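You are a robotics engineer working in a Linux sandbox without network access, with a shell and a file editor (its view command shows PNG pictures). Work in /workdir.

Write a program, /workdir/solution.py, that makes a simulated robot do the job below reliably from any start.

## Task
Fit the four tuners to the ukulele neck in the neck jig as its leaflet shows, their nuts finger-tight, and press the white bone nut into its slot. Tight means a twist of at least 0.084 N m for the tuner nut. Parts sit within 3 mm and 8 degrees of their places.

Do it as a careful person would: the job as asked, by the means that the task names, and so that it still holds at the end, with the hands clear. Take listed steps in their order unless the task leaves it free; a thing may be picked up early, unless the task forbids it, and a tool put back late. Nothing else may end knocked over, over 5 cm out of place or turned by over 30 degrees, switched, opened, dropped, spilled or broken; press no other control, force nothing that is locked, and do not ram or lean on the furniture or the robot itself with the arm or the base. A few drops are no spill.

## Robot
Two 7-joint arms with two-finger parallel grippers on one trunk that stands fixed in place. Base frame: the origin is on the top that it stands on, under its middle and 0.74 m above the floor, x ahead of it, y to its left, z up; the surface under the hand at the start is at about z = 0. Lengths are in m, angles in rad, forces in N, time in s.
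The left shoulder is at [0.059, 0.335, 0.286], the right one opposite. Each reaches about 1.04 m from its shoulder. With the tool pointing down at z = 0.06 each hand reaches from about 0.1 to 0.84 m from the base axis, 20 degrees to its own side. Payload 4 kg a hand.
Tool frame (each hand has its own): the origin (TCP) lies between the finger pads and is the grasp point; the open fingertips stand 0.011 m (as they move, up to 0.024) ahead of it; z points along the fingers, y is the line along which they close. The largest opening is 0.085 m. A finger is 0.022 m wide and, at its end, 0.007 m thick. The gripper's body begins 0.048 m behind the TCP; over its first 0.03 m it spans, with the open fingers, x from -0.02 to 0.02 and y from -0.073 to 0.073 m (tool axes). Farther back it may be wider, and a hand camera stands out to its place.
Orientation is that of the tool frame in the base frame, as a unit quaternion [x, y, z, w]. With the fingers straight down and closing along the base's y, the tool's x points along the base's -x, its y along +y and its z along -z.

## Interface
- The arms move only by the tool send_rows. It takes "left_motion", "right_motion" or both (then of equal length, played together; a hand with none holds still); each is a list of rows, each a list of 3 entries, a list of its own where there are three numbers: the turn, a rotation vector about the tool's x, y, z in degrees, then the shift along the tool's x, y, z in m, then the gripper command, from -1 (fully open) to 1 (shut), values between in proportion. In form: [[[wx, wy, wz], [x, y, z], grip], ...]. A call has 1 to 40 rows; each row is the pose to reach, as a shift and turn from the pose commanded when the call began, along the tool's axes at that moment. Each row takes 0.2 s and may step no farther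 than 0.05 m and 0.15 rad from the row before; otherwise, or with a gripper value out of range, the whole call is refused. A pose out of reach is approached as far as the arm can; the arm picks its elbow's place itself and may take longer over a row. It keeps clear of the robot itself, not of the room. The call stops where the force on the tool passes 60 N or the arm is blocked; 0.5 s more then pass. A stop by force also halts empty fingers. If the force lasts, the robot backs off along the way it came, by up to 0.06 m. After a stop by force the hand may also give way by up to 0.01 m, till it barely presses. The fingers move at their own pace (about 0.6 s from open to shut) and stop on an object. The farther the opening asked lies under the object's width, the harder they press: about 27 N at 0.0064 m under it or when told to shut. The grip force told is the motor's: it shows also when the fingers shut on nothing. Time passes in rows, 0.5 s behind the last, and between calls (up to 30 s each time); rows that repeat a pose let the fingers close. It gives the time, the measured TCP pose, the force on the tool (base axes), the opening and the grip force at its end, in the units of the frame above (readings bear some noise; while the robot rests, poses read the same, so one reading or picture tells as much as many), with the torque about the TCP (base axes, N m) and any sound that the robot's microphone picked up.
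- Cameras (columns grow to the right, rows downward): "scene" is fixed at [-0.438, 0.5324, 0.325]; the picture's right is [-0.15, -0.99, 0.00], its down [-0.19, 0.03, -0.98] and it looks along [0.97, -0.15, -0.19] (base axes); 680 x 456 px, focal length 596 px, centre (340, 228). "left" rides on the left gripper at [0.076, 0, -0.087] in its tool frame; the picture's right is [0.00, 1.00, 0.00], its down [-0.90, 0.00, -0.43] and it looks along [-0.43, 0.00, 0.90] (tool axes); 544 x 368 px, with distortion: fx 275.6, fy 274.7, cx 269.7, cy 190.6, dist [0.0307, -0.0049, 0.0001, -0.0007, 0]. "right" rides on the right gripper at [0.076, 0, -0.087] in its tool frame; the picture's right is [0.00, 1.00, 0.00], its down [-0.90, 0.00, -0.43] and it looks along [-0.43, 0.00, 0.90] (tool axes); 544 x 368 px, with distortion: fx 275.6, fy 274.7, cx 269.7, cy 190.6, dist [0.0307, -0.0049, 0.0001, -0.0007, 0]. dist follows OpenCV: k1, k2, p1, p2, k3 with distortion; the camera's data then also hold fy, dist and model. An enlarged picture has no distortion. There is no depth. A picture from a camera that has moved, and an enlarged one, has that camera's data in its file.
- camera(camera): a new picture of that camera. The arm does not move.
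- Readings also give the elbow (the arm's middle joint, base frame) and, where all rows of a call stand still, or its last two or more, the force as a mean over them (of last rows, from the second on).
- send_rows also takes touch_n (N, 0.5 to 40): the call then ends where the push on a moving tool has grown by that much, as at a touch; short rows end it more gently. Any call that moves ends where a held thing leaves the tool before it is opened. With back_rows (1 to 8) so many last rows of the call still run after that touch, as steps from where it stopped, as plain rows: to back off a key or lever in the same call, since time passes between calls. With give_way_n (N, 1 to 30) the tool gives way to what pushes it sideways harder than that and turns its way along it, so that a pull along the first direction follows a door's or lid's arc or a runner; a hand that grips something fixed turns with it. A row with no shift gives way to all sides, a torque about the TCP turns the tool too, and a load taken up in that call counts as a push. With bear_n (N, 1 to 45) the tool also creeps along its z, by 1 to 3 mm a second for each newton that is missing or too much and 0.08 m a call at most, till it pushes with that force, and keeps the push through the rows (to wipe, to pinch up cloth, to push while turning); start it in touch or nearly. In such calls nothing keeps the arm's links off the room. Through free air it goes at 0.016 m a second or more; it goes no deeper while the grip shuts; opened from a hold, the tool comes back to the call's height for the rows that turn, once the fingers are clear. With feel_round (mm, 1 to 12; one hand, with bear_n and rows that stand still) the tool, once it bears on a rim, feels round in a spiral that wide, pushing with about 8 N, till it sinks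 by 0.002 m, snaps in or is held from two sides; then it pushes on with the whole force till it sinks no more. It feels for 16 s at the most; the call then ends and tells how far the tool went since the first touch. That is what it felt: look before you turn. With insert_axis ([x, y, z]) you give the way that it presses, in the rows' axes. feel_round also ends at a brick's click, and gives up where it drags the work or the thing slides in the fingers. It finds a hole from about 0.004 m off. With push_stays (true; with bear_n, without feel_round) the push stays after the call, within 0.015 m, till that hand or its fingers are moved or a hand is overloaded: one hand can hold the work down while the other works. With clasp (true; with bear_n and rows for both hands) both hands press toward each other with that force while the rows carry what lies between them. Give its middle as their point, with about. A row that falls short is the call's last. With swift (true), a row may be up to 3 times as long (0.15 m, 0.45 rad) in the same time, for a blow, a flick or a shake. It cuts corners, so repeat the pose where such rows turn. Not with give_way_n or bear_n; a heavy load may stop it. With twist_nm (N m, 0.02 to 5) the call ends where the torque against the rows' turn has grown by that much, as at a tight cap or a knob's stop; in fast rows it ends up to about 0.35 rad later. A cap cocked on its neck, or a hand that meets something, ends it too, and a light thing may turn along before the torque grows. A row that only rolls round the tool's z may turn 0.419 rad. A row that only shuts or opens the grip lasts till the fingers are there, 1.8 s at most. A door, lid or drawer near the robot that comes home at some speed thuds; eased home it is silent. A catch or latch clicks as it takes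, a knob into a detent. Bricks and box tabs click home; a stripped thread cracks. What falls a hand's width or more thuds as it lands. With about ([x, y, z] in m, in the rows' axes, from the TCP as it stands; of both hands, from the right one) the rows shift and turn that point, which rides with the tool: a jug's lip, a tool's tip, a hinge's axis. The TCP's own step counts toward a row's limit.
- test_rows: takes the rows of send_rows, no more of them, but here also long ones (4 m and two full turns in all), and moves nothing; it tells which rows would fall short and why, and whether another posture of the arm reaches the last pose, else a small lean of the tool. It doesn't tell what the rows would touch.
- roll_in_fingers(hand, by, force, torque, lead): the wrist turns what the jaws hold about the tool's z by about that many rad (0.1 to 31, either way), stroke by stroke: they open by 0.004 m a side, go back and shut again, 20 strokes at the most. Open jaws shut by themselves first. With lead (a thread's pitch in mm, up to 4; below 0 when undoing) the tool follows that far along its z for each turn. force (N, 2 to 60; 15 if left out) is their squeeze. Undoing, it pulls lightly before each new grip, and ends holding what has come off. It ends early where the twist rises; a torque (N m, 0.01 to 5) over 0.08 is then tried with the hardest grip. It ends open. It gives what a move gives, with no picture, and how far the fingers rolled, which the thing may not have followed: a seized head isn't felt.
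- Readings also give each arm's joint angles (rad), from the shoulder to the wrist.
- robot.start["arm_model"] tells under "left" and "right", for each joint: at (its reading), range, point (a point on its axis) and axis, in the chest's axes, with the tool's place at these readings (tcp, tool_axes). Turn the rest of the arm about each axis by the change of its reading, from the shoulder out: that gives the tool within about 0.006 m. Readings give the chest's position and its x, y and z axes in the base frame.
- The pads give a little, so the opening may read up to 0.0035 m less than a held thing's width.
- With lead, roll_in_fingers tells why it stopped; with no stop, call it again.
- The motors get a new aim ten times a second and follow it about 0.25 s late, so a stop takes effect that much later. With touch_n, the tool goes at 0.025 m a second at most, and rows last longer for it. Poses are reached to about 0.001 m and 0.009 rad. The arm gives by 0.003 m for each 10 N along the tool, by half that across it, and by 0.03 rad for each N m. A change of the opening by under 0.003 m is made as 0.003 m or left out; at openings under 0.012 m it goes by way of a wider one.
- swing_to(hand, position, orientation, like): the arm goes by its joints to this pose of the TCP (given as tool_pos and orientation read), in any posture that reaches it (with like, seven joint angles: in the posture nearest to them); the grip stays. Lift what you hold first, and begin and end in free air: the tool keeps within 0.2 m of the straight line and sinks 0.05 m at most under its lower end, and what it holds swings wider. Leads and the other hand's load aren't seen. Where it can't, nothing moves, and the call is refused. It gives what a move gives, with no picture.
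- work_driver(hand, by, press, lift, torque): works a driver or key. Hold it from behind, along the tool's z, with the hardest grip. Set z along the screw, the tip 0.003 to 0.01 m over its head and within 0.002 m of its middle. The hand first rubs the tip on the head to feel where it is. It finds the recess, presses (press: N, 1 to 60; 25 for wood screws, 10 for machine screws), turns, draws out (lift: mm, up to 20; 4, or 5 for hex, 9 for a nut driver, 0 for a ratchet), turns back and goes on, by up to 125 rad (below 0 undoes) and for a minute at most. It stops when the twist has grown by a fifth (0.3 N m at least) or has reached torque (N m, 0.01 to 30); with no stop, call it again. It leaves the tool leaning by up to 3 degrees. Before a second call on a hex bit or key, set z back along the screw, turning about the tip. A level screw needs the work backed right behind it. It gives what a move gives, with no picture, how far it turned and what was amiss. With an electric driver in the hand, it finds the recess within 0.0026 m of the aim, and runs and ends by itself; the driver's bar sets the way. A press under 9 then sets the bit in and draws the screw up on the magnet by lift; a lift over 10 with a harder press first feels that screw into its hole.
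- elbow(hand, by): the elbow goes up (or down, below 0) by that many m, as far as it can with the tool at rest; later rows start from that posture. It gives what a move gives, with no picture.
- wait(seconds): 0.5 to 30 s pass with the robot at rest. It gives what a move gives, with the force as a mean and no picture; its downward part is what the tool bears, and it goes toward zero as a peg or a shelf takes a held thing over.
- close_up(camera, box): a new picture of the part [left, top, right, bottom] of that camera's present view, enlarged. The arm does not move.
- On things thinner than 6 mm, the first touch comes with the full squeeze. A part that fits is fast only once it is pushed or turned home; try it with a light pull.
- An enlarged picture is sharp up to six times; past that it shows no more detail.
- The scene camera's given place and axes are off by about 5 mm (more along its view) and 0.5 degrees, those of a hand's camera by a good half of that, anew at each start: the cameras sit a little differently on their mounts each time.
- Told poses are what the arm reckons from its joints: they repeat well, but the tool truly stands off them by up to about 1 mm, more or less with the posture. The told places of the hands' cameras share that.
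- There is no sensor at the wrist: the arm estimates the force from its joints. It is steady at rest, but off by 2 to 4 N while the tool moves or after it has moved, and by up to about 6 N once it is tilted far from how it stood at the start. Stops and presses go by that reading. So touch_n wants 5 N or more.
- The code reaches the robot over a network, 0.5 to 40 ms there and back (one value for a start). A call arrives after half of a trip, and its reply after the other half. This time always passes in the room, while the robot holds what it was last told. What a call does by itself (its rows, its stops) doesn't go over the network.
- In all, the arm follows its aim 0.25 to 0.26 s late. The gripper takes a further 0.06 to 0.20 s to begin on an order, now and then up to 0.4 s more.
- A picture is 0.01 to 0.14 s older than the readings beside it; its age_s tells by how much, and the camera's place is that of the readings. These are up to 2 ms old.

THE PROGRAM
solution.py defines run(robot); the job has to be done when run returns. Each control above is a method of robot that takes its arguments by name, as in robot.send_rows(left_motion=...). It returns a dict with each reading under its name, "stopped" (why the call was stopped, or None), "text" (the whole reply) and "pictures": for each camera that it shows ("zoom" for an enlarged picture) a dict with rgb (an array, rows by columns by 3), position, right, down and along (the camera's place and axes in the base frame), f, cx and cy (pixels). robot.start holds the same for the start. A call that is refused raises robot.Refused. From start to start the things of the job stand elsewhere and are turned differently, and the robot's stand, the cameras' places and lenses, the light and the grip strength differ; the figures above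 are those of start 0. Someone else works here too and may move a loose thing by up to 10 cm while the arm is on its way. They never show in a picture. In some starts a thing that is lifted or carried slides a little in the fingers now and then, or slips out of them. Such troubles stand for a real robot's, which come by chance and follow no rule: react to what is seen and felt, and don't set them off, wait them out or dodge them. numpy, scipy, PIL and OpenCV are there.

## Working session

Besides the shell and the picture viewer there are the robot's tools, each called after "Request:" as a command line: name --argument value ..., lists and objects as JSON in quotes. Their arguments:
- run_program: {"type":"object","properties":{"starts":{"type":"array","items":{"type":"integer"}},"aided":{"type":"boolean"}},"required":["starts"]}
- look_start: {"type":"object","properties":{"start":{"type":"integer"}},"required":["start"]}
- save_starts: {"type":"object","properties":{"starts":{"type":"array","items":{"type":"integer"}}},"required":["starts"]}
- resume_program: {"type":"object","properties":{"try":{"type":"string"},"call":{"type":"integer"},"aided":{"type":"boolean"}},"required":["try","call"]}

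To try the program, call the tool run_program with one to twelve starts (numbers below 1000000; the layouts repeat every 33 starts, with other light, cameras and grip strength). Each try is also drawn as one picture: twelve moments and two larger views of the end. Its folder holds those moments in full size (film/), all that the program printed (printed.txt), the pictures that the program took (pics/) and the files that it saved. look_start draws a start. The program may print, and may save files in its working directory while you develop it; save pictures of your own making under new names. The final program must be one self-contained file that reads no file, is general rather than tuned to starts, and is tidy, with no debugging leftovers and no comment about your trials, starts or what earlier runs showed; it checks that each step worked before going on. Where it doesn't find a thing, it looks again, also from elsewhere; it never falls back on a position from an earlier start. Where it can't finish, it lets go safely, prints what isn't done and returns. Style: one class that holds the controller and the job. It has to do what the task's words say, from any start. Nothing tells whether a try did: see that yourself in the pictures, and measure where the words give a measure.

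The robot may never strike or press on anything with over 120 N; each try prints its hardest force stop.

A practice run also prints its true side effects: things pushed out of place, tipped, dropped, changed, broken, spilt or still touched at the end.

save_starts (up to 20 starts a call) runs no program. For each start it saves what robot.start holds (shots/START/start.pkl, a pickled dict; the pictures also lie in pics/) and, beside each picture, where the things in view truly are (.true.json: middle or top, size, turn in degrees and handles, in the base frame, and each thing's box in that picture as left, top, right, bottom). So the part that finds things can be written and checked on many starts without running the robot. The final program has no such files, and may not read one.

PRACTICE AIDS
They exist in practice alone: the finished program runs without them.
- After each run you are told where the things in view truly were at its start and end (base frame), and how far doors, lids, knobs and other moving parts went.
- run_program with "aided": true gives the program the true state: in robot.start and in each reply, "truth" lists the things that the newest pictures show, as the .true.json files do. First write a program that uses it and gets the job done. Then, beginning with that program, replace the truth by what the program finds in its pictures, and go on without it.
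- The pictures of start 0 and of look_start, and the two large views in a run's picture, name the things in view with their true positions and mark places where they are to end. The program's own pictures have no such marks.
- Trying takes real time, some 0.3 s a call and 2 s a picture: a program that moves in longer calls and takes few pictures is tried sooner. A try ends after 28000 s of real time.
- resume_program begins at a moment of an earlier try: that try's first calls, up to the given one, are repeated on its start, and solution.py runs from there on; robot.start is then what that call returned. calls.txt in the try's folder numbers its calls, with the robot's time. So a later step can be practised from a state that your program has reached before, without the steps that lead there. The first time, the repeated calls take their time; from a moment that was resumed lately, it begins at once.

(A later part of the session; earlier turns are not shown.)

```bash
cd /workdir; cat dev/src/b_control.py
```

```text
# ---------------------------------------------------------------- the robot

CARRY = 0.092           # height of the TCP between places
PARKED = 0.47           # height of the TCP of the idle hand
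WRIST = 0.31            # from the TCP back to the middle of the wrist
TOUCH = 7.0             # N
# Where the table is looked over: x and y in the jig's frame (mm), and the camera's turn.
LOOKOUTS = [(50, 0, 0), (-140, 0, 0), (-330, 0, 0), (240, 0, 0), (120, -110, 1), (-70, -110, 1),
            (-260, -110, 1), (-330, 110, 0), (-140, 110, 1), (50, 110, 1)]
# Balls round the camera, the knuckles and the wrist: x, y, z in the tool's frame, and radius.
HAND_SHAPE = np.array([[0.08, 0, -0.1, 0.035], [0, 0.04, -0.06, 0.025], [0, -0.04, -0.06, 0.025],
                       [0, 0, -0.16, 0.045], [0, 0, -0.24, 0.045], [0, 0, -0.31, 0.045]])
# How the hand may lean to reach a part: about its closing line, and across it.
LEANS = [(lean, cant) for cant in (0, 0.09, -0.09) for lean in (0, 0.06, -0.06, 0.12, -0.12, 0.18, -0.18, 0.25, -0.25)]
LEANING = 0.22          # a washer that seems tilted by less than this lies flat
PAD = 0.011             # half the width of a finger
STEEP = 0.6             # a greater lean is made only above the place that needs it
RIGHTING = 1.25         # how far the hand leans to stand a fallen part up


def above(position):
    return np.array([*position[:2], CARRY])


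def lowest(tips, axes):
    """The height of the fingers' lower corners."""
    return tips[2] - PAD * abs(axes[2, 0])


def crowding(points, tips, axes, width):
    """A cost for these points, and all under them, being in the way of a hand whose fingers end at tips."""
    foot = lowest(tips, axes)
    points = points[points[:, 2] > foot + 0.0005]
    balls = tips + (HAND_SHAPE[:, :3] - fingertip(width) * UP) @ axes.T
    apart = np.linalg.norm(points[:, None] - balls, axis=2) - HAND_SHAPE[:, 3]
    near = points[gap(points.T, tips) < 0.06]
    x, y, z = ((np.vstack([near - np.outer(near[:, 2] - foot, t * UP) for t in (0, 0.3, 0.6)]) - tips) @ axes).T
    outside = width / 2 + 0.012 + np.clip(-z - 0.003, 0, 0.012)
    room = np.max([np.abs(x) - PAD, np.abs(y) - outside, width / 2 - np.abs(y), z], 0)
    least = min(room.min(initial=1), apart.min(initial=1))
    return 2000 * max(0, 0.003 - least) + 6000 * max(0, -least)


def missed(thing, axes):
    """A cost for the failed tries on a thing, most for those with the hand turned like this."""
    return sum(2 + 4 * (np.sum(axes * miss) > 2.99) for miss in thing.misses)


class UkuleleFitter:
    """Drives the two arms and does the job, step by step."""

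    def __init__(self, robot):
        self.robot, self.now = robot, robot.start
        self.arms = robot.start["arm_model"]
        self.chest = np.array(robot.start["chest position"])
        self.shoulder, self.aim, self.grip, self.told_mount = {}, {}, {}, {}
        for hand in HANDS:
            arm, picture = self.arms[hand], robot.start["pictures"][hand]
            tcp, tool = self.forward(hand, arm["at"])[:2]
            self.shoulder[hand] = self.chest + [*arm["point"][0][:2], 0]
            self.aim[hand], self.grip[hand] = (tcp, tool), -1.0
            self.told_mount[hand] = (tool.T @ (picture["position"] - tcp), tool.T @ camera_axes(picture))
        self.mount = dict(self.told_mount)
        self.active = None      # the hand that is down at work
        self.jig = None         # its pose as first seen
        self.jig_for = {}       # its pose as each calibrated hand reckons it
        self.known = []         # things seen lying about
        self.lookouts = 0       # how many strips of the table were looked over
        self.rack = None        # the pose of the washers' rack
        self.dismissed = []     # things that a close look did not find
        self.dropped = set()    # the kinds of part that may lie anywhere and anyhow
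        self.vacated = []       # places on the table that parts were taken from
        self.fitted = []        # the parts that are in place
        self.shaken = False     # whether something has fallen near the tuners in the jig
        self.held = None        # the part that was last picked up
        self.snapped = False    # whether a push fit was heard to go home

    # ------------------------------------------------------------ arms

    def pose(self, hand):
        return (np.array(self.now[hand + "_tool_pos"]),
                Rotation.from_quat(self.now[hand + "_orientation"]).as_matrix())

    def width(self, hand):
        return self.now[hand + "_width"]

    def forward(self, hand, joints):
        """The TCP, the tool's axes, and each joint's place and axis."""
        arm = self.arms[hand]
        axes, origin, points, hinges = np.eye(3), self.chest, [], []
        turns = turn(np.array(arm["axis"]) * (np.array(joints) - arm["at"])[:, None])
        for point, hinge, bend in zip(np.array(arm["point"]), arm["axis"], turns):
            points.append(origin + axes @ point)
            hinges.append(axes @ hinge)
            origin, axes = origin + axes @ (point - bend @ point), axes @ bend
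        return (origin + axes @ arm["tcp"], axes @ np.array(arm["tool_axes"]).T,
                np.array(points), np.array(hinges))

    def joints_for(self, hand, position, axes):
        """The joint angles that give this pose with the elbow straight up."""
        out = bearing(position - WRIST * axes[:, 2] - self.shoulder[hand])
        joints = np.array([out * self.arms[hand]["axis"][0][2], 0.6, 0, 1.6, 0, 0.9, 0])
        _, tool, _, hinges = self.forward(hand, joints)
        joints[6] = np.arctan2(np.cross(tool[:, 0], axes[:, 0]) @ hinges[6], tool[:, 0] @ axes[:, 0])
        free = [0, 1, 3, 4, 5, 6]
        for _ in range(30):
            tcp, tool, points, hinges = self.forward(hand, joints)
            miss = np.r_[position - tcp, 0.3 * turn_of(axes @ tool.T)]
            if np.abs(miss).max() < 5e-4:
                break
            jacobian = np.vstack([np.cross(hinges, tcp - points).T, 0.3 * hinges.T])[:, free]
            step = np.linalg.solve(jacobian.T @ jacobian + 1e-4 * np.eye(6), jacobian.T @ miss)
            joints[free] += np.clip(step, -0.4, 0.4)
        joints[6] = wrap(joints[6])
        return joints

    def order(self, hand, control, goal, arguments):
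        """Give one order and keep track of the pose that the arm is then told to hold."""
        self.now = getattr(self.robot, control)(**arguments)
        position, axes = self.pose(hand)
        self.snapped |= "snap" in self.now["text"]
        off, twist = position - goal[0], turn_of(axes @ goal[1].T)
        if self.now["stopped"] or np.linalg.norm(off) > 0.002 or np.linalg.norm(twist) > 0.02:
            self.aim[hand] = (position, axes)
        else:
            self.aim[hand] = (goal[0] + 0.2 * off, turn(0.2 * twist) @ goal[1])
        return not self.now["stopped"]

    def play(self, hand, poses, **options):
        """Go through these poses, one to a row; false if the arm was stopped."""
        start, tool = self.aim[hand]
        rows = [[np.degrees(turn_of(tool.T @ axes)).round(6).tolist(),
                 (tool.T @ (position - start)).round(7).tolist(), self.grip[hand]] for position, axes in poses]
        return self.order(hand, "send_rows", poses[-1], {hand + "_motion": rows, **options})

    def move(self, hand, position, axes=None, step=0.035, **options):
        start, tool = self.aim[hand]
        twist = np.zeros(3) if axes is None else turn_of(axes @ tool.T)
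        count = min(40, int(max(np.linalg.norm(position - start) / step, np.linalg.norm(twist) / 0.12)) + 1)
        return self.play(hand, [(start + t * (position - start), turn(t * twist) @ tool)
                                for t in np.arange(1, count + 1) / count], **options)

    def rise(self, hand, height=CARRY, **options):
        position = self.aim[hand][0]
        if position[2] < height - 0.003:
            self.move(hand, np.array([*position[:2], height]), **options)

    def spread(self, hand, width):
        """Set the opening for the rows to come."""
        self.grip[hand] = float(np.clip(1 - width / 0.0425, -1, 1))

    def fingers(self, hand, width):
        self.spread(hand, width)
        self.play(hand, [self.aim[hand]])

    def joints(self, hand):
        return np.array(self.now[hand + "_joint angles"])

    def swing(self, hand, position, axes):
        """Go by the joints to a pose, with the elbow up; false if the arm didn't get there."""
        try:
            self.order(hand, "swing_to", (position, axes), {
                "hand": hand, "position": position.tolist(),
                "orientation": Rotation.from_matrix(axes).as_quat().tolist(),
                "like": self.joints_for(hand, position, axes).tolist()})
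        except self.robot.Refused:
            return False
        return self.is_at(hand, position, axes)

    def side_steps(self, hand, joints):
        """No step, and for a posture that is close to the robot's stand also a step away from that."""
        position, axes = self.forward(hand, joints)[:2]
        if self.clearance(position, axes)[0] > 0.04:
            return [[]]
        places = [position + 0.06 * heading(a) for a in np.radians(np.arange(0, 360, 30))]
        place = max(places, key=lambda p: 300 * self.clearance(p, axes)[0] - self.strain(hand, p, axes))
        return [[], [self.joints_for(hand, place, axes)]]

    def routes(self, hand, goal):
        """Lists of postures to pass on the way to goal, the clearest and shortest first."""
        now, shoulder, routes = self.joints(hand), self.shoulder[hand], []
        drawn_in = [self.joints_for(hand, np.array([shoulder[0] + reach, shoulder[1], height]), tool_down(1))
                    for reach, height in ((0.34, CARRY + 0.01), (0.22, 0.15), (0.32, 0.36))]
        for first, last in itertools.product(self.side_steps(hand, now), self.side_steps(hand, goal)):
            routes.append(first + last)
            ends = (first + [now])[0], (last + [goal])[0]
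            for posture, rolls in itertools.product(drawn_in, ([now[6]] * 2, [goal[6]] * 2, [now[6], goal[6]])):
                routes.append(first + [np.r_[end[0] + end[2] * self.arms[hand]["axis"][0][2], posture[1:6], roll]
                                       for end, roll in zip(ends, np.clip(rolls, -2.95, 2.95))] + last)

        def room(postures):
            return np.min([self.clearance(*self.forward(hand, q)[:2]) for q in postures], 0)

        def cost(route):
            legs = list(zip([now] + route, route + [goal]))
            lack = enough - room([a + t * (b - a) for a, b in legs for t in np.linspace(0, 1, 12)])
            return 1000 * max(0, *lack) + sum(np.abs(b - a).max() + 0.3 for a, b in legs)

        enough = np.minimum(0.025, room([now, goal]) - 0.003)
        return sorted(routes, key=cost)

    def sweep(self, hand, position, axes):
        """Swing to a pose by the first route that the arm takes; true if it got there."""
        goal, loaded = self.joints_for(hand, position, axes), self.holds(self.held)
        self.rise(hand)
        for attempt in range(8):
            if loaded and not self.holds(self.held):
                break
            route = [self.forward(hand, q)[:2] for q in self.routes(hand, goal)[attempt]]
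            if all(self.swing(hand, *pose) for pose in route + [(position, axes)]):
                return True
        return False

    def travel(self, hand, position, axes):
        """Go to a pose in free air, with the other hand out of the way; true if it got there."""
        if self.active != hand:
            self.park(HANDS[hand == "left"])
            self.active = hand
        return self.sweep(hand, position, axes)

    def is_at(self, hand, position, axes):
        tcp, tool = self.pose(hand)
        return np.linalg.norm(tcp - position) < 0.003 and np.linalg.norm(turn_of(tool @ axes.T)) < 0.03

    def park(self, hand):
        """Put a hand high up and to its own side, but short of the walls."""
        shoulder = self.shoulder[hand]
        spots = [np.array([*(shoulder + 0.38 * heading(a))[:2], PARKED])
                 for a in np.radians(np.arange(-45, 61, 15))]
        limit = max(0.3, self.on_jig(shoulder)[0]) + 0.01
        position = max(spots, key=lambda p: gap(p, spot(self.jig, -100, 0, 0))
                       - 10 * max(0, -0.24 - self.on_jig(p)[1], self.on_jig(p)[0] - limit))
        outward = bearing(position - shoulder)
        axes = min((tool_down(outward + side) for side in (-0.8, 0.8)),
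                   key=lambda a: abs(self.joints_for(hand, position, a)[6] - self.joints(hand)[6]))
        if not self.is_at(hand, position, axes):
            self.sweep(hand, position, axes)

    # ------------------------------------------------------------ choice of a posture

    def on_jig(self, point):
        """A point in the jig's frame."""
        return (point - self.jig[:3]) @ attitude(self.jig)

    def is_on_jig(self, pose):
        x, y = self.on_jig(pose[:3])[:2]
        return -0.069 < x < 0.32 and abs(y) < (0.063 if x < 0.069 else 0.039)

    def clearance(self, position, axes):
        """How far the hand keeps from the table and the robot's own stand, and from the row of leaflets."""
        points = position + HAND_SHAPE[:, :3] @ axes.T
        x, y, z = points.T
        pedestal = np.hypot(np.hypot(x, y), np.maximum(z - 0.04, 0)) - 0.057
        mast = np.hypot(x + 0.255 * z - 0.0155, y) - 0.017
        feet = [np.hypot(gap(points.T, foot), np.maximum(z - 0.2, 0)) - 0.07 for foot in self.shoulder.values()]
        leaflets = self.on_jig(points)[:, 1] + 0.185 + np.where(z < 0.3, 0.35 * z, 0.18)
        return [np.min(room - HAND_SHAPE[:, 3]) for room in ([pedestal, mast, *feet, z + 0.02], leaflets)]

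    def strain(self, hand, position, axes):
        """How awkward a pose is for this arm; over 100 if it is out of reach."""
        stretch = np.linalg.norm(position - WRIST * axes[:, 2] - self.shoulder[hand])
        if not 0.252 < stretch < 0.726:
            return 200.0
        bend, roll = np.abs(self.joints_for(hand, position, axes)[5:])
        room = self.clearance(position, axes)
        return (150 * max(0, 0.28 - stretch, stretch - 0.68) + 100 * max(0, 0.03 - min(room))
                + 1000 * max(0, 0.006 - room[0]) + 20 * max(0, bend - 1.65)
                + (200 if roll > 3.0 or bend > 1.95 else 10 * max(0, roll - 2.8)))

    def easiest(self, ways):
        """The way with the least cost; each has a hand, its poses and a cost of its own."""
        best, least = None, 100.0
        for way in sorted(ways, key=lambda w: w.cost):
            cost = way.cost + 3.0 * (way.hand != self.active)
            if cost < least and way.hand == self.active:
                cost += 0.3 * np.abs(self.joints_for(way.hand, *way.poses[0]) - self.joints(way.hand)).max()
            for position, axes in way.poses:
                cost += self.strain(way.hand, position, axes) if cost < least else 0
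            if cost < least:
                best, least = way, cost
        return best

    # ------------------------------------------------------------ cameras

    def snap(self, hand, left, top, right, bottom):
        """An enlarged part of the hand's view, given in shares of the whole."""
        box_px = [float(v) for v in np.array([left, top, right, bottom]) * np.tile(FRAME, 2)]
        picture = self.robot.close_up(camera=hand, box=box_px)["pictures"]["zoom"]
        tcp, tool = self.pose(hand)
        view = SimpleNamespace(rgb=picture["rgb"].astype(np.float32), size=picture["rgb"].shape[1::-1],
                               f=picture["f"], centre=np.array([picture["cx"], picture["cy"]]),
                               tcp=tcp, tool=tool, width=self.width(hand))
        return mounted(view, self.mount[hand])

    def look(self, hand, point, radius):
        """A picture that just takes in this much round a point."""
        tcp, tool = self.pose(hand)
        offset, axes = self.mount[hand]
        ray = ((point - tcp) @ tool - offset) @ axes
        half = np.clip(FOCUS * radius * np.linalg.norm(ray) / ray[2] ** 2 / FRAME[1], 0.5 / 6, 0.5)
        middle = np.clip(0.5 + FOCUS * ray[:2] / ray[2] / FRAME, half, 1 - half)
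        return self.snap(hand, *(middle - half), *(middle + half))

    # ------------------------------------------------------------ finding things

    def find_jig(self):
        """Raise the hands and look about till the jig is seen."""
        for hand in HANDS:
            position, axes = self.aim[hand]
            self.rise(hand, 0.38)
            yaw = bearing(position - self.shoulder[hand])
            yaw += np.copysign(max(0.3, abs(wrap(-yaw))), wrap(-yaw))
            self.swing(hand, self.aim[hand][0], tool_down(yaw))
        best = (0.0, None)
        for lean, side in ((-0.4, 0), (0, 0), (-0.2, 1.2), (-0.2, -1.2)):
            for hand in HANDS:
                position, axes = self.aim[hand]
                leaning = tool_down(bearing(-axes[:, 0]) + side, lean)
                self.swing(hand, position + WRIST * (leaning[:, 2] - axes[:, 2]), leaning)
                view = self.snap(hand, 0, 0, 1, 1)
                self.swing(hand, position, axes)
                found = search(view, JIG, PINE, np.array([0.45, 0.15, 0]), 0.5,
                               np.radians(np.arange(0, 360, 3)), 0.004)
                best = max([best] + found, key=lambda f: f[0])
                if best[0] > 0.58:
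                    self.jig = best[1]
                    return
        if best[0] < 0.4:
            raise RuntimeError("the jig was not found")
        self.jig = best[1]

    def calibrate(self, hand):
        """Turn the hand above the jig's pockets to learn how its camera really sits."""
        middle = above(self.jig)
        outward = bearing(middle - self.shoulder[hand])
        yaws = sorted(outward + np.radians([55, 180, 305]), key=lambda a: abs(
            self.joints_for(hand, middle, tool_down(a))[6] - self.joints(hand)[6]))
        views, seen = [], []
        self.fingers(hand, 0.03)
        for yaw in yaws:
            self.travel(hand, middle, tool_down(yaw))
            views.append(self.look(hand, spot(self.jig, 0, 0, 15), 0.075))
            rough = search(views[-1], JIG, PINE, self.jig, 0.04,
                           self.jig[3] + np.radians(np.arange(-6, 7, 1.5)), 0.001)[0][1]
            seen.append(fit_pose(views[-1:], PLATE, rough, [0.003, 0.003, 0.008, 0.03], PLY, (12, 6, 3, 2))[0])
        self.mount[hand], self.jig_for[hand], share = fit_mount(views, seen, self.told_mount[hand])
        if share < 0.5:
            raise RuntimeError(f"the {hand} camera could not be set on the jig")
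        self.jig = self.jig_for[hand]
```

```bash
cd /workdir; cat dev/src/a_vision.py
```

```text
"""Fit four tuners, their washers and nuts, and the bone nut to a ukulele neck.

Parts are found by matching their outlines in the pictures of the hand cameras.
Each camera is calibrated on the jig, and every part is measured again in the
fingers, right above its place, before it is put in.
"""
import itertools
from types import SimpleNamespace

import cv2
import numpy as np
from scipy import ndimage, optimize
from scipy.spatial.transform import Rotation

MM = 0.001
UP = np.array([0.0, 0.0, 1.0])
HANDS = ("left", "right")


# ---------------------------------------------------------------- geometry

def turn(vector):
    return Rotation.from_rotvec(vector).as_matrix()


def turn_of(matrix):
    return Rotation.from_matrix(matrix).as_rotvec()


def wrap(angle, period=2 * np.pi):
    return (angle + period / 2) % period - period / 2


def heading(angle):
    return np.array([np.cos(angle), np.sin(angle), 0.0])


def bearing(vector):
    return np.arctan2(vector[1], vector[0])


def gap(a, b):
    """Level distance between two points."""
    return np.hypot(a[0] - b[0], a[1] - b[1])


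def encloses(outline, point, margin=0.0):
    """Whether a point is, seen from above, within an outline or less than margin outside it."""
    return cv2.pointPolygonTest(outline[:, :2].astype(np.float32), tuple(point[:2].tolist()), True) > -margin


def tilt_of(axes):
    """The angle between the third of these axes and the vertical."""
    return np.arccos(min(1.0, abs(axes[2, 2])))


def tool_down(yaw, lean=0.0):
    """Fingers down and the camera looking toward yaw; they lean that way by lean."""
    return turn(UP * yaw) @ turn([0, -lean, 0]) @ np.diag([-1.0, 1.0, -1.0])


def upright(axes):
    """The same yaw of the tool with its fingers straight down."""
    return tool_down(bearing(axes[:, 1]) - np.pi / 2)


def fingertip(width):
    """How far the fingertips stand ahead of the TCP at this opening."""
    return np.sqrt(0.05715 ** 2 - (width / 2 - 0.006) ** 2) - 0.03295


def attitude(pose):
    """A pose is x, y, z, yaw and perhaps two tilts about the base's x and y."""
    level = turn(UP * pose[3])
    return turn([pose[4], pose[5], 0]) @ level if len(pose) > 4 else level


def spot(pose, *local_mm):
    """A point of a thing, given in mm in its own frame."""
    return pose[:3] + attitude(pose) @ np.array(local_mm) * MM


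def carried(outline, position, axes):
    return np.hstack([outline[:, :3] @ axes.T + position, outline[:, 3:] @ axes.T])


def placed(outline, pose):
    return carried(outline, pose[:3], attitude(pose))


# An outline has a point and a tangent in each row; its thing lies to the left.

def path(corners, z, step, inset=0.0, closed=True):
    corners = np.array(corners, float)
    rows = []
    for a, b in list(zip(corners, np.roll(corners, -1, 0)))[:None if closed else -1]:
        length = np.linalg.norm(b - a)
        along = (b - a) / length
        for s in np.linspace(inset, length - inset, max(2, round(length / step))):
            rows.append([*(a + s * along) * MM, z * MM, *along, 0])
    return np.array(rows)


def box(x, y, length, width, z, step, inset=0.0, hole=False):
    corners = [(x + i * length / 2, y + j * width / 2)
               for i, j in ((-1, -1), (1, -1), (1, 1), (-1, 1))]
    return path(corners[::-1] if hole else corners, z, step, inset)


def circle(x, y, radius, z, count, hole=False):
    a = np.arange(count) * 2 * np.pi / count
    sense = -1 if hole else 1
    return np.stack([(x + radius * np.cos(a)) * MM, (y + radius * np.sin(a)) * MM,
                     np.full(count, z * MM), -sense * np.sin(a), sense * np.cos(a), 0 * a], 1)


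# ---------------------------------------------------------------- the kit
# Sizes in mm. Each thing's origin is on its underside. The jig and the neck
# have theirs amid the four posts, with x toward the heel.

POSTS = [(-24, -20), (-24, 20), (24, -20), (24, 20)]
JIG_CORNERS = [(69, 39), (69, 63), (-69, 63), (-69, -63), (69, -63), (69, -39), (320, -39), (320, 39)]
JIG = np.vstack([path(JIG_CORNERS, 12, 6, 3)] + [box(x, y, 23, 21, 15, 6, 3, hole=True) for x, y in POSTS])
JIG_RIM = np.vstack([path([(69, 50), (69, 63), (0, 63)], 12, 1, 1.5, closed=False),
                     path([(0, -63), (69, -63), (69, -50)], 12, 1, 1.5, closed=False)])
PLATE = np.vstack([box(0, 0, 88, 72, 15, 2.5, 2)]
                  + [box(x, y, 23, 21, 15, 2.5, 3, hole=True) for x, y in POSTS])
HEAD_CORNERS = [(66, 18), (48, 33), (-52, 37), (-60.5, 18), (-66, 0),
                (-60.5, -18), (-52, -37), (48, -33), (66, -18)]
HEAD_RIM = path(HEAD_CORNERS, 12, 2.5, 1.5, closed=False)
HEAD = np.vstack([HEAD_RIM] + [circle(x, y, 4.6, 12, 20, hole=True) for x, y in POSTS])
HEAD_NEAR = HEAD[HEAD[:, 0] > 0.008]
LIP = path([(66, -18), (66, 18)], 20, 0.5, 1.5, closed=False)
RACK = box(0, 0, 160, 36, 6, 3, 2)
BUTTON = box(27.6, 0, 13.6, 16.9, 5.6, 1, 2.5)
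TUNER = np.vstack([box(0, 0, 19.4, 21, 10, 1.5, 2), BUTTON[::2],
                   path([(12, -1.7), (20, -1.7)], 6, 1.5, closed=False),
                   path([(20, 1.7), (12, 1.7)], 6, 1.5, closed=False)])
TUNER_ENDS = np.vstack([box(0, 0, 19.4, 21, 10, 0.7, 2), BUTTON])
TUNER_ENDS = TUNER_ENDS[(np.abs(TUNER_ENDS[:, 1]) > 0.004) & (np.abs(TUNER_ENDS[:, 1]) < 0.01)]
POST_TOP = circle(0, 0, 3, 41.3, 36)
POST_FACE = circle(0, 0, 2.25, 42, 36)
NUT_CORNERS = [7.5 * heading(a)[:2] for a in np.radians(np.arange(0, 360, 60))]
NUT_RIM = path(NUT_CORNERS, 6, 1, 0.8)
NUT = np.vstack([NUT_RIM, circle(0, 0, 4.22, 6, 26, hole=True)])
WASHER_RIM = circle(0, 0, 7.9, 1.5, 48)
WASHER = np.vstack([circle(0, 0, 7.85, 1.8, 48), circle(0, 0, 4.35, 1.8, 26, hole=True)])
BONE = np.vstack([box(0, 0, 5.8, 35.8, 10, 1.2, 0.8),
                  path([(2.9, 17.9), (-2.9, 17.9)], 10, 0.4, 0.8, closed=False),
                  path([(-2.9, -17.9), (2.9, -17.9)], 10, 0.4, 0.8, closed=False)])
GROOVES = np.array([-13.5, -4.5, 4.5, 13.5])

# Parts that have fallen over have their underside at x = 0 and their top toward x.
TUNER_LYING = np.vstack([box(5, 0, 10, 20, 20.7, 1, 1),
                         path([(14, -3.6), (33, -3.6), (34, -2.6), (41, -2.6),
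                               (41, 2.6), (34, 2.6), (33, 3.6), (14, 3.6)], 11, 1.2, closed=False)])
NUT_ON_EDGE = box(3, 0, 6, 7.4, 13, 0.6, 0.7)
BONE_ON_SIDE = np.vstack([box(5, 0, 10, 35.8, 5.8, 1.2, 0.8),
                          path([(10, 17.9), (0, 17.9)], 5.8, 0.6, 0.8, closed=False),
                          path([(0, -17.9), (10, -17.9)], 5.8, 0.6, 0.8, closed=False)])

# The level faces that a loose part may lie on.
JIG_TOPS = [path(JIG_CORNERS, 12, 3), box(0, 0, 88, 72, 15, 3)]
NECK_TOPS = [path(HEAD_CORNERS, 12, 3), path([(66, -18), (310, -23), (310, 23), (66, 18)], 20, 3)]
RACK_TOPS = [box(0, 0, 160, 36, 6, 3)] + [box(x, 0, 6, 24, 14, 1.5) for x in (-60, -20, 20, 60)]

# Weights of red, green and blue that make a material stand out from the rest.
PALE = np.array([-0.7, 0.0, 1.0])
PINE = np.array([0.0, 1.0, -0.3])
PLY = np.array([0.0, 0.0, 1.0])
ORANGE = np.array([1.6, -0.8, -0.3])
BRASS = np.array([0.0, 1.0, -1.0])
BRASS_OR_GLARE = np.array([BRASS, [0.0, 0.4, 0.0]]).T


def kind(name, outline, material, period, score, width, hold, turns, in_hand=None, play=0, side=0):
    """How to know a part and how to take it.

    It looks the same every period degrees, and is sure from this score on. It is
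    width wide between the pads, the fingertips come to its point hold, and the
    hand may be turned against it by any of turns. The camera then sees in_hand of
    it, and it may sit off by play: mm along the tool's axes, then mrad about them.
    So much of its side looks just like its top.
    """
    return SimpleNamespace(name=name, outline=outline, material=material, period=np.radians(period), score=score,
                           width=width * MM, hold=np.array(hold) * MM, turns=np.radians(turns), ready=True,
                           fallen=False, in_hand=in_hand, play=np.array(play) * MM + 1e-6, side=side * MM)


def awkward(name, outline, period, score, width, hold, turns=(180,), fallen=True):
    """A way to take a part only to set it down anew, and to stand it up if it has fallen."""
    part = kind(name, outline, PALE, period, score, width, hold, turns)
    part.ready, part.fallen = False, fallen
    return part


KINDS = {part.name: part for part in (
    kind("tuner", TUNER, PALE, 360, 0.62, 22, (0, 0, 4), (0, 180), TUNER_ENDS, (2, 0, 0.1, 0, 2, 0)),
    kind("neck", HEAD, ORANGE, 360, 0.62, 36, (95, 0, 4), (0,), HEAD_NEAR, (2, 0.2, 0.2, 2, 20, 20)),
    kind("washer", WASHER, BRASS_OR_GLARE, 10, 0.5, 16, (0, 0, 0), range(0, 360, 6), WASHER,
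         (2, 0.1, 0.3, 5, 30, 0), side=1.6),
    kind("nut", NUT, PALE, 60, 0.8, 13, (0, 0, 1), range(0, 360, 60), NUT, (2, 0.1, 0, 0, 0, 0)),
    kind("bone nut", BONE, PALE, 180, 0.84, 6, (0, 0, 5), (90, 270), BONE, (2, 0, 0, 0, 0, 0), side=9.7))}
FALLEN = {part.name: part for part in (
    awkward("tuner", TUNER_LYING, 360, 0.7, 8, (31, 0, 0.7)),
    awkward("nut", NUT_ON_EDGE, 180, 0.84, 14, (11, 0, 1)),
    awkward("bone nut", BONE_ON_SIDE, 180, 0.87, 36, (12, 0, 0.7)))}
UPSIDE_DOWN = awkward("bone nut", BONE, 180, 1, 36, (8, 0, 3))
BY_THE_POST = awkward("tuner", TUNER, 360, 1, 8, (0, 0, 22), range(0, 360, 30), fallen=False)


def fitting(z, hover, field, marks, mark_z, material, entry, slack, rim):
    """How to put a part in, with lengths in mm.

    It is let down to the height z on the jig. When it hovers so high over that, a
    picture of field (x and z from its seat, and radius) shows it and one of the marks,
    whose origin is at mark_z. The last entry of the way down is gone by touch, and
    the part is in if no more than slack of it is left. It then shows the outline rim.
    """
    return SimpleNamespace(z=z, hover=hover * MM, field=np.array(field) * MM, marks=marks, mark_z=mark_z,
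                           material=material, entry=entry * MM, slack=slack * MM, rim=rim)


FITTINGS = {
    "tuner": fitting(12, 16, (0, 20, 48), [PLATE], 0, PLY, 7, 2.3, TUNER),
    "neck": fitting(24, 36, (40, 36, 40), [JIG_RIM], 0, PINE, 34, 26, HEAD_RIM),
    "washer": fitting(36, 44, (0, 32, 26), [POST_TOP, POST_FACE], 12, PALE, 22, 2, WASHER_RIM),
    "nut": fitting(45, 35, (0, 23, 24), [POST_TOP, POST_FACE], 12, PALE, 13, 2.5, NUT_RIM),
    "bone nut": fitting(41, 12, (0, 7, 36), [LIP], 24, ORANGE, 7, 2.4, BONE)}
STEPS = ([("tuner", post) for post in POSTS] + [("neck", (0, 0))]
         + [(name, post) for name in ("washer", "nut") for post in POSTS] + [("bone nut", (73, 0))])
HEAD_TOP = 36           # heights on the jig, in mm
WASHER_TOP = 38
BONE_TOP = 50
PITCH = 1.25            # of the tuners' thread
THREAD = 7              # the way of a nut from where it takes to the washer
TWIST = 0.13            # N m, to be safely over finger-tight


# ---------------------------------------------------------------- vision

FRAME = np.array([544, 368])        # size of a hand camera's picture
FOCUS = 275.0                       # and its focal length, roughly
CONTRAST = 0.025                    # an edge counts in full if it is well over this steep


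def camera_axes(picture):
    return np.array([picture["right"], picture["down"], picture["along"]]).T


def mounted(view, mount):
    """The view with its camera at this place and with these axes in the tool's frame."""
    view.eye, view.axes = view.tcp + view.tool @ mount[0], view.tool @ mount[1]
    return view


def project(view, points):
    c = (points - view.eye) @ view.axes
    return view.centre + view.f * c[..., :2] / np.maximum(c[..., 2:], 1e-3)


def unproject(view, pixels, z):
    flat = (np.asarray(pixels, float) - view.centre) / view.f
    ray = np.concatenate([flat, np.ones_like(flat[..., :1])], -1) @ view.axes.T
    return view.eye + ray * (z - view.eye[2]) / np.minimum(ray[..., 2:], -1e-3)


def visible(view, points):
    """Which points are in the picture and not behind a finger."""
    pixels = project(view, points)
    seen = np.all((pixels > 2) & (pixels < np.array(view.size) - 3), -1)
    eye = (view.eye - view.tcp) @ view.tool
    ray = (points - view.eye) @ view.tool + 1e-9
    inner, tip = view.width / 2, fingertip(view.width)
    for x, y0, y1, z0, z1 in ((0.012, inner + 0.0008, inner + 0.009, tip - 0.04, tip + 0.001),
                              (0.009, inner + 0.007, inner + 0.022, tip - 0.04, tip - 0.004),
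                              (0.02, min(inner, 0.012 + inner / 2), inner + 0.06, -0.07, tip - 0.03)):
        for side in (-1, 1):
            a = (np.array([-x, side * y0, z0]) - eye) / ray
            b = (np.array([x, side * y1, z1]) - eye) / ray
            enter, leave = np.minimum(a, b).max(-1), np.maximum(a, b).min(-1)
            seen &= (enter > leave) | (enter > 1)
    return seen


def from_above(view, centre, z, half, step):
    """The log colours of a level square as seen from straight above."""
    ticks = np.arange(-half, half + 1) * step
    x, y = np.meshgrid(centre[0] + ticks, centre[1] + ticks)
    points = np.stack([x, y, np.full_like(x, z)], -1)
    pixels = project(view, points).astype(np.float32)
    shrink = step * view.f / np.linalg.norm(points[half, half] - view.eye)
    smooth = cv2.GaussianBlur(view.rgb, (0, 0), max(0.5, 0.4 * shrink))
    colours = cv2.remap(smooth, pixels[..., 0], pixels[..., 1], cv2.INTER_LINEAR,
                        borderMode=cv2.BORDER_REPLICATE)
    return np.log(colours + 10), points, visible(view, points)


def matches(view, outlines, material, centre, radius, step):
    """How well each outline fits the picture for each level shift of it; 1 is a full score."""
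    level = np.median(outlines[0][:, 2])
    shapes = []
    for edges in outlines:
        ends = np.array([edges[:, :3], edges[:, :3] + 1e-4 * edges[:, 3:]])
        flat, ahead = (unproject(view, project(view, ends), level) if radius < 0.1 else ends)[..., :2]
        tangents = (ahead - flat) / (np.linalg.norm(ahead - flat, axis=1, keepdims=True) + 1e-12)
        shapes.append((np.rint((flat - centre[:2]) / step).astype(int), tangents))
    arm = max(np.abs(cells).max() for cells, _ in shapes)
    span = int(np.ceil(radius / step))
    colours, _, seen = from_above(view, centre, level, span + arm, step)
    scores = np.full((len(shapes), 2 * span + 1, 2 * span + 1), -1.0, np.float32)
    for weights in material.reshape(3, -1).T:
        shade = (colours @ weights).astype(np.float32)
        slope = np.stack([ndimage.gaussian_filter(shade, 1.0, order=o) for o in ((0, 1), (1, 0))], -1)
        slope /= np.sqrt(np.sum(slope ** 2, -1, keepdims=True) + CONTRAST ** 2)
        slope *= ndimage.binary_erosion(seen)[..., None]
        for score, (cells, tangents) in zip(scores, shapes):
            (x0, y0), (x1, y1) = cells.min(0), cells.max(0)
            stencil = np.zeros((y1 - y0 + 1, x1 - x0 + 1, 2), np.float32)
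            np.add.at(stencil, (cells[:, 1] - y0, cells[:, 0] - x0), tangents[:, ::-1] * [-1, 1])
            part = np.ascontiguousarray(slope[arm + y0:arm + y1 + 2 * span + 1, arm + x0:arm + x1 + 2 * span + 1])
            np.maximum(score, cv2.matchTemplate(part, stencil, cv2.TM_CCORR) / len(cells), out=score)
    return scores


def peaks(scores, poses, step, count=1):
    """The best of these matches, each as its score and its pose moved to where it fits."""
    best, found = scores.max(0), []
    for _ in range(count):
        _, score, _, (i, j) = cv2.minMaxLoc(best)
        pose = poses[scores[:, j, i].argmax()].copy()
        pose[:2] += (np.array([i, j]) - len(best) // 2) * step
        found.append((score, pose))
        cv2.circle(best, (i, j), int(0.012 / step), -1.0, -1)
    return found


def search(view, outline, material, centre, radius, yaws, step, count=1):
    """The best level poses of an outline near centre, as (score, pose)."""
    poses = [np.r_[centre[:3], yaw] for yaw in yaws]
    scores = matches(view, [placed(outline, pose) for pose in poses], material, centre, radius, step)
    return peaks(scores, poses, step, count)


def tint(rgb, material):
    return np.median(np.log(rgb + 10) @ material)


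def specks(view, centre, radius, material, contrast, most):
    """Rough poses of the things near centre that stand out by their colour and are at most so wide."""
    step = 0.0007
    colours, points, seen = from_above(view, centre, centre[2], int(radius / step), step)
    usual = tint(view.rgb[::4, ::4], material)
    labels, _ = ndimage.label(ndimage.binary_fill_holes(seen & (colours @ material > usual + contrast)))
    spots = [points[labels == k] for k in 1 + np.flatnonzero(np.bincount(labels.ravel())[1:] > 100)]
    return [np.r_[s.mean(0), 0] for s in spots if np.ptp(s, axis=0).max() < most]


def washers(view, centre, radius):
    """Washers are known by their colour or, in glare and beside other brass, as rings that aren't grey."""
    found = [(1.0, pose) for pose in specks(view, centre, radius, BRASS, 0.6, 0.024)]
    for score, pose in search(view, WASHER, BRASS_OR_GLARE, centre, radius, [0], 0.0008, 6):
        ring = project(view, placed(circle(0, 0, 5.6, 2, 12), pose)[:, :3]).astype(np.float32)[None]
        colours = cv2.remap(view.rgb, ring, None, cv2.INTER_LINEAR)
        if score > 0.78 and tint(colours, BRASS) > tint(view.rgb[::4, ::4], BRASS) - 0.05:
            found.append((score, pose))
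    return found


def sightings(view, part, centre, radius, yaws):
    """Where a picture may show a part that lies at the level of centre, as (score, pose)."""
    if part.name == "washer":
        return washers(view, centre, radius)
    if part is FALLEN["nut"]:
        # Only its small top flat shows, which on wood can't be told from a screw's head.
        found = specks(view, centre + 0.012 * UP, radius, PALE, 0.25, 0.013) if centre[2] < 0.001 else []
        return [(part.score + 0.01, pose * [1, 1, 0, 1]) for pose in found]
    return search(view, part.outline, PALE, centre, radius, yaws, 0.0012, 6)


def grooved(view, pose, x, z):
    """Whether the strings' grooves cross the line along a bone nut through its point x, z."""
    def shade(shifts):
        points = np.array([[spot(pose, x, y + shift, z) for y in GROOVES] for shift in shifts])
        return ndimage.map_coordinates(view.rgb.sum(2), project(view, points).T[::-1], order=1)

    return np.median(shade(np.linspace(-1, 1, 9)).min(1) / shade([-2, 2]).min(1)) < 0.86


def bone_lies(view, part, pose):
    """How a bone nut really lies, told by its grooves, as (part, pose)."""
    if part.ready:
        return part if grooved(view, pose, 0, 10) else UPSIDE_DOWN, pose
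    flipped = np.r_[spot(pose, 10, 0, 0), pose[3] + np.pi]
    facing, averted = (pose, flipped) if (view.eye - pose[:3]) @ heading(pose[3]) > 0 else (flipped, pose)
    return part, facing if grooved(view, facing, 10, 3) else averted


def edge_points(view, edges, material, reach):
    """Where the picture's edge lies across each outline point, and how clear it is."""
    pixels = project(view, edges[:, :3])
    along = project(view, edges[:, :3] + 1e-4 * edges[:, 3:]) - pixels
    along /= np.linalg.norm(along, axis=1, keepdims=True) + 1e-12
    outward = along[:, ::-1] * [-1, 1]
    offsets = np.arange(-reach - 3, reach + 3.1, 0.5)
    profile = 0
    for k in range(-2, 3):
        at = ((pixels + k * along)[:, None] + outward[:, None] * offsets[:, None]).astype(np.float32)
        profile = profile + cv2.remap(view.rgb, at[..., 0], at[..., 1], cv2.INTER_LINEAR,
                                      borderMode=cv2.BORDER_REPLICATE) / 5
    shades = (profile / (profile.mean(1, keepdims=True) + 10)) @ material.reshape(3, -1)
    fall = -2 * ndimage.gaussian_filter1d(shades, 1.8, axis=1, order=1)[:, 5:-5].min(-1)
    rows, peak = np.arange(len(edges)), np.argmax(fall[:, 1:-1], 1) + 1
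    a, b, c = (fall[rows, peak + k] for k in (-1, 0, 1))
    offset = offsets[peak + 5] + 0.25 * np.clip((a - c) / np.minimum(a - 2 * b + c, -1e-9), -2, 2)
    clear = np.clip((b - 0.008) / 0.025, 0, 1) * (b >= a) * (b >= c)
    return pixels + outward * offset[:, None], outward, clear * visible(view, edges[:, :3])


def fit(views, shape, guess, spread, material, reaches=(6, 3, 2), start=None):
    """Refine guess till shape(values, view) lies on the edges of the pictures.

    Gives the values and the share of the visible outline that has an edge.
    """
    guess, spread = np.array(guess, float), np.array(spread, float)
    values = guess if start is None else start
    for reach in reaches:
        found = [edge_points(v, shape(values, v), material, reach) for v in views]
        clear = np.concatenate([f[2] for f in found])

        def misses(trial):
            return np.concatenate([np.sum((project(v, shape(trial, v)[:, :3]) - at) * outward, 1)
                                   for v, (at, outward, _) in zip(views, found)])

        miss = misses(values)
        jacobian = np.stack([(misses(values + 0.001 * d) - miss) * 1000 for d in np.diag(spread)], 1)
        step = np.zeros(len(values))
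        for k in range(8):
            weight = clear / (1 + ((miss + jacobian @ step) / max(0.6, reach / 1.5 ** k)) ** 2)
            step = -np.linalg.solve(jacobian.T @ (jacobian * weight[:, None]) + np.eye(len(step)),
                                    jacobian.T @ (weight * miss) + (values - guess) / spread)
        values = values + step * spread
    shown = sum(visible(v, shape(values, v)[:, :3]).sum() for v in views)
    near = np.abs(miss + jacobian @ step) < 1.5
    return values, np.sum(clear * near) / max(shown, 0.3 * len(clear))


def fit_pose(views, outline, guess, spread, material, reaches=(6, 3, 2)):
    return fit(views, lambda pose, _: placed(outline, pose), guess, spread, material, reaches)


def as_seen(part, position, axes, view):
    """A part's outline, taken down its side where that faces the camera."""
    edges = carried(part.in_hand, position, axes)
    facing = np.sum(np.cross(edges[:, 3:], axes[:, 2]) * (view.eye - edges[:, :3]), 1) > 0
    return edges - np.outer(facing, np.r_[part.side * axes[:, 2], 0, 0, 0])


def find_washer(views, near):
    """A washer's height and tilt from two pictures, and the share of its outline that they show."""
    def shape(values, view):
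        # The arm may stand a little off its told pose in the second picture.
        position = values[:3] + np.r_[values[6:], 0] * (view is views[1])
        return as_seen(KINDS["washer"], position, attitude(values), view)

    fits, step = [], 0.0006
    for tilt in [(0, 0)] + [0.8 * heading(a)[:2] for a in np.radians(np.arange(0, 360, 45))]:
        found = []
        for z in near[2] + np.arange(-12, 13, 3) * MM:
            pose = np.r_[unproject(views[0], project(views[0], near[:3]), z), 0, tilt]
            scores = sum(matches(view, [shape(np.r_[pose, 0, 0], view)], BRASS_OR_GLARE,
                                 pose, 0.014, step) for view in views)
            found += peaks(scores, [pose], step)
        fits.append(fit(views, shape, np.r_[max(found, key=lambda f: f[0])[1], 0, 0],
                        [0.002, 0.002, 0.004, 1e-6, 0.3, 0.3, 0.0005, 0.0005], BRASS_OR_GLARE, (6, 4, 3, 2)))
    values, share = max(fits, key=lambda f: f[1])
    return values[:6], share


def finger_edges(width):
    """The edges of the fingertips that their camera sees against the jig, in the tool's frame."""
    inner, tip = width / 2 / MM, fingertip(width) / MM - 0.4
    right = np.vstack([path([(9.7, inner + 1), (9.7, inner + 5.5)], tip, 0.4, closed=False),
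                       path([(-4.7, inner), (7.7, inner)], tip, 0.6, closed=False)])
    return np.vstack([right, right * [1, -1, 1, -1, 1, -1]])


def fit_mount(views, seen, told):
    """The camera's mount and the jig's pose that explain pictures of the plate and the fingers.

    seen holds the plate's pose in each view, as that view's camera was placed so far.
    The arm may stand a little off its told pose in each of them.
    """
    def mount(values):
        return told[0] + values[:3], turn(values[3:6]) @ told[1]

    def shape(values, view):
        offset, axes = mount(values)
        eye, off = view.tcp + view.tool @ offset, values[11:].reshape(-1, 3)[[v is view for v in views]][0]
        plate = placed(PLATE, values[6:10] + np.r_[off, 0]) - np.r_[eye, 0, 0, 0]
        # Halfway along their rays the fingers' edges look the same and aren't hidden by the fingers.
        fingers = (carried(finger_edges(values[10]), view.tcp, view.tool) - np.r_[eye, 0, 0, 0]) / 2
        # A camera off its place sees the same as one on it would of a moved scene.
        return carried(np.vstack([plate, fingers]), view.eye, view.axes @ (view.tool @ axes).T)

    def misses(values):
        pixels = [project(v, shape(values, v)[:len(PLATE):6, :3]) - project(v, placed(PLATE, pose)[::6, :3])
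                  for v, pose in zip(views, seen)]
        return np.r_[np.ravel(pixels), (values - guess) / spread]

    guess = np.r_[np.zeros(6), np.mean(seen, 0) * [1, 1, 0, 1], views[0].width, np.zeros(3 * len(views))]
    spread = np.r_[[0.004] * 3, [0.008] * 3, 0.02, 0.02, 0.0007, 0.1, 0.001, [0.0004] * 3 * len(views)]
    start = optimize.least_squares(misses, guess, x_scale=spread).x
    values, share = fit(views, shape, guess, spread, PLY, (10, 6, 3, 2), start)
    return mount(values), values[6:10], share
```

```bash
cd /workdir; cat dev/m11.py; echo ------; cat dev/m10.py; echo -----; cat dev/full.py; cat dev/ed.py; cat dev/build.py
```

```text
# ways to pick a flat washer off the table
def run(robot):
    d = make(robot)
    try: trials(d, robot)
    except Exception: log(traceback.format_exc()); raise
def trials(d, robot):
    d.find_jig()
    for hand in reversed(HANDS):
        if gap(d.shoulder[hand], d.jig) < 0.68: d.calibrate(hand)
    for _ in range(3): d.look_further()
    for k in range(4): d.install(*d.todo()[0])
    held = d.fetch('washer', d.seat('washer', POSTS[0])); h = held.hand
    home = max(d.vacated, key=lambda p: min(0.07, gap(d.obstacles(p).T, p).min()) - 0.2 * abs(gap(p, d.shoulder[h]) - 0.42)) * [1, 1, 0]
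    out = bearing(home - d.shoulder[h]); base = out + np.pi - 0.6
    axes = tool_down(base); p = home - axes @ held.offset; p[2] = fingertip(0.016) + 0.001
    d.set_down(held, p, axes)
    S = SimpleNamespace(near=home, yaw=0)
    def truth():
        v = UkuleleFitter.look(d, h, S.near, 0.04)
        return v, min((t for t in d.robot.truth if 'washer' in t['name']), key=lambda t: gap(t['centre'], S.near))
    def locate():
        v, t = truth(); S.yaw = t['yaw']
        val, sh = fit([v], lambda p, view: as_seen(KINDS['washer'], np.r_[p, 0], np.eye(3), view), t['centre'][:2], [0.002] * 2, BRASS_OR_GLARE, (8, 4, 2))
        S.near = np.r_[val, 0]; return t
    Dev.snap = UkuleleFitter.snap
    k = int(round(abs(robot.start['left_tool_pos'][0] * 1e4))); log('KEY', k, home, h)
    for name, lean, off, press, widths, wiggle in VARIANTS:
      res = []
      for phase in PHASES:
        d.spread(h, 0.05); d.move(h, np.r_[S.near[:2], 0.07], tool_down(base, -min(lean, 0.3))); t = locate()
        if 5 < t['tilt'] < 175 or t['centre'][2] > 0.002 or gap(S.near, home) > 0.08: log('RESULT gone', t); return
        yaw = base + wrap(np.radians(S.yaw + phase) - base, np.pi / 4)
        axes = tool_down(yaw, -lean)
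        corner = S.near + off * MM * heading(yaw)
        position = corner - axes @ [-0.011, 0, fingertip(0.016)]
        d.spread(h, 0.025); d.move(h, position + 0.03 * UP, axes); d.move(h, position + 0.004 * UP)
        d.move(h, position - 0.0025 * UP, step=0.002, touch_n=TOUCH)
        z0 = d.pose(h)[0][2]
        if press is not None:
            d.move(h, d.pose(h)[0] + 0.003 * UP); d.aim[h] = d.pose(h)
            d.move(h, np.r_[position[:2], z0 + press * MM], axes)
        z1 = d.pose(h)[0][2]; ws = []
        p0, a0 = d.aim[h]
        for op in widths:
            if op[1] is not None: d.spread(h, op[1] * MM)
            if op[0] is None: d.play(h, [d.aim[h]])
            else:
                R = turn(UP * np.radians(op[0])); d.move(h, S.near + R @ (p0 - S.near), R @ a0)
            ws.append(round(d.width(h) * 1000, 1))
        rise = d.pose(h)[0][2] - z1
        d.move(h, d.aim[h][0] + 0.007 * UP); w1 = d.width(h); ok = ''
        if w1 > 0.0138:
            d.fingers(h, 0); d.play(h, [d.aim[h]] * 12); ok = 'L' if d.width(h) > 0.013 else 'l'
        log('TRIAL', name, phase, 'z1-z0 %.1f' % ((z1 - z0) * 1000), ws, 'rise %.1f' % (rise * 1000), ok, w1, d.width(h))
        res.append('%g:%s' % (phase, ok or ('^' if rise > 0.0009 else '-')))
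        if ok == 'L':
            back = (home - S.near); back *= min(1, 0.03 / (1e-9 + np.linalg.norm(back))); S.near = S.near + back
            d.move(h, d.aim[h][0] + back); d.move(h, np.r_[d.aim[h][0][:2], z0 + 0.0005])
        d.fingers(h, 0.03); d.aim[h] = d.pose(h); d.move(h, d.aim[h][0] + 0.03 * UP)
      log('RESULT', name, ' '.join(res))
PHASES = (0, 6, 12, 22.5, 33, 39)
N = None
def V(name, ops, lean=0.35, off=1): return (name, lean, off, None, ops, ())
VARIANTS = [V('15 w20 12', [(N, 19), (N, 15), (-20, N), (20, N), (N, 12)]),
  V('14.5 w20 11.5', [(N, 19), (N, 14.5), (-20, N), (20, N), (0, N), (N, 11.5)]),
  V('turn13', [(-20, 19), (20, 13), (-20, N)]),
  V('14 w20', [(N, 19), (N, 14), (-20, N), (20, N)]),
  V('14 w20 hard', [(N, 19), (N, 14), (-20, N), (20, N), (N, 0)]),
  V('14 w12', [(N, 19), (N, 14), (-12, N), (12, N)]),
  V('14 w20 o0', [(N, 19), (N, 14), (-20, N), (20, N)], off=0),
  V('14 w20 o2', [(N, 19), (N, 14), (-20, N), (20, N)], off=2),
  V('14 w20 .5', [(N, 19), (N, 14), (-20, N), (20, N)], lean=0.55, off=0.5),
  V('14 w20 .2', [(N, 19), (N, 14), (-20, N), (20, N)], lean=0.22),
  V('direct14 w20', [(N, 14), (-20, N), (20, N)]),
  V('14 w30', [(N, 19), (N, 14), (-30, N), (30, N)])]
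------
# drop parts over the jig on purpose and let the program recover (TRUTH only tells the layout)
def run(robot):
    d = make(robot); here = np.array(robot.start['left_tool_pos'] + robot.start['right_tool_pos'])
    layout = min(TRUTH, key=lambda s: np.abs(np.array(TRUTH[s][0]) - here).max()); log('layout', layout)
    rng = np.random.default_rng(layout + 100 * SEED)
    Dev.screw_down = lambda s, held, place: (s.release(held), True)[1]
    def tell(name):
        key = {'tuner': 'ukulele tuner', 'neck': 'ukulele neck', 'washer': 'brass', 'nut': 'tuner nut', 'bone nut': 'white bone'}[name]
        for t in d.robot.__dict__.get('truth', []):
            if t['name'].startswith(key) and not any(f.name == name and gap(f.pose, t['centre']) < 0.014 and not 8 < t['tilt'] < 172 for f in d.fitted):
                log('EV at', *np.round(d.on_jig(np.array(t['centre'])) * 1000).astype(int), 'tilt', t['tilt'])
    def drops(name, place, count):
        seat = d.seat(name, place); held = d.fetch(name, seat); origin = held.origin[0]
        for k in range(count):
            x, y = rng.uniform(-65, 65), rng.uniform(-55, 55)
            if name == 'bone nut': x += 30
            h = held.hand
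            if name == 'neck':
                goal, axes = d.tool_for(held, seat); t = rng.uniform(0.3, 1)
                log('EV drop', name, round(t * 100)); d.carry(held, origin + t * (goal - origin), turn(t * turn_of(axes @ held.origin[1].T)) @ held.origin[1])
            else:
                log('EV drop', name, round(x), round(y)); d.travel(h, above(spot(d.jig, x, y, 0)), d.aim[h][1])
            d.fingers(h, held.part.width + 0.012)
            d.put_back(held); tell(name)
            t0, n0 = d.now['time'], d.robot.n
            for _ in range(6):
                if d.shaken: d.check_tuners()
                if d.todo()[0] == (name, place): break
                d.install(*d.todo()[0])
            held = d.fetch(name, seat)
            log('EV got', d.robot.n - n0)
        d.put_back(held)
    try:
        if not STATE:
            d.find_jig()
            for hand in reversed(HANDS):
                if gap(d.shoulder[hand], d.jig) < 0.68: d.calibrate(hand)
            for _ in range(3): d.look_further()
        for done, count in PLANS.get(layout, PLAN):
            for _ in range(20):
                if d.shaken: d.check_tuners()
                if len(d.fitted) < done: d.install(*d.todo()[0])
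            name, place = d.todo()[0]
            try: drops(name, place, count)
            except RuntimeError as e:
                log('EV FAILED', e)
                if name in ('tuner', 'neck'): return
                d.fitted.append(SimpleNamespace(name=name, place=place, part=KINDS[name], pose=d.seat(name, place)))
    except Exception: log(traceback.format_exc()); raise
SEED = 1
PLAN = [(8, 3), (12, 4), (13, 3)]
PLANS = {3: [(3, 5)], 8: [(3, 5)], 11: [(3, 5)], 13: [(3, 5)], 18: [(4, 4)], 21: [(4, 4)]}
-----
def run(robot):
    d = make(robot)
    if STATE:
        d.work = d.finish
    try: d.run()
    except Exception: log(traceback.format_exc()); raise
def edit(p,pairs):
    p='/workdir/dev/src/'+p if '/' not in p else p
    s=open(p).read()
    for a,b in pairs:
        assert s.count(a)==1,(s.count(a),a); s=s.replace(a,b)
    open(p,'w').write(s)
"""build.py final | build.py dev MAIN.py [state.pkl]"""
import sys,glob,base64,re,json
sys.path.insert(0,'/workdir/dev')
src=''.join(open(f).read() for f in sorted(glob.glob('/workdir/dev/src/*.py')))
open('/workdir/dev/sol.py','w').write(src)
if sys.argv[1]=='lib': sys.exit()
if sys.argv[1]=='final': src=''.join(l for l in src.splitlines(True) if not l.lstrip().startswith('log('))
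if sys.argv[1]=='dev':
    state,call0='',0
    if len(sys.argv)>3:
        state=base64.b64encode(open(sys.argv[3],'rb').read()).decode(); call0=int(re.search(r'state(\d+)',sys.argv[3]).group(1))
    main=open(sys.argv[2]).read()
    src+='\nSTATE=%r\nCALL0=%d\n'%(state,call0)+open('/workdir/dev/devwrap.py').read()
    if 'TRUTH' in main:
        from truth import truth
        import pickle
        T={}
        for s in range(33):
            st=pickle.load(open(f'/workdir/shots/{s}/start.pkl','rb'))
            T[s]=(st['left_tool_pos']+st['right_tool_pos'],[(t['name'],t['centre'],t['yaw'],t['tilt']) for t in truth(s)])
        src+='\nTRUTH=%r\n'%T
    src+=main
open('/workdir/solution.py','w').write(src)
```

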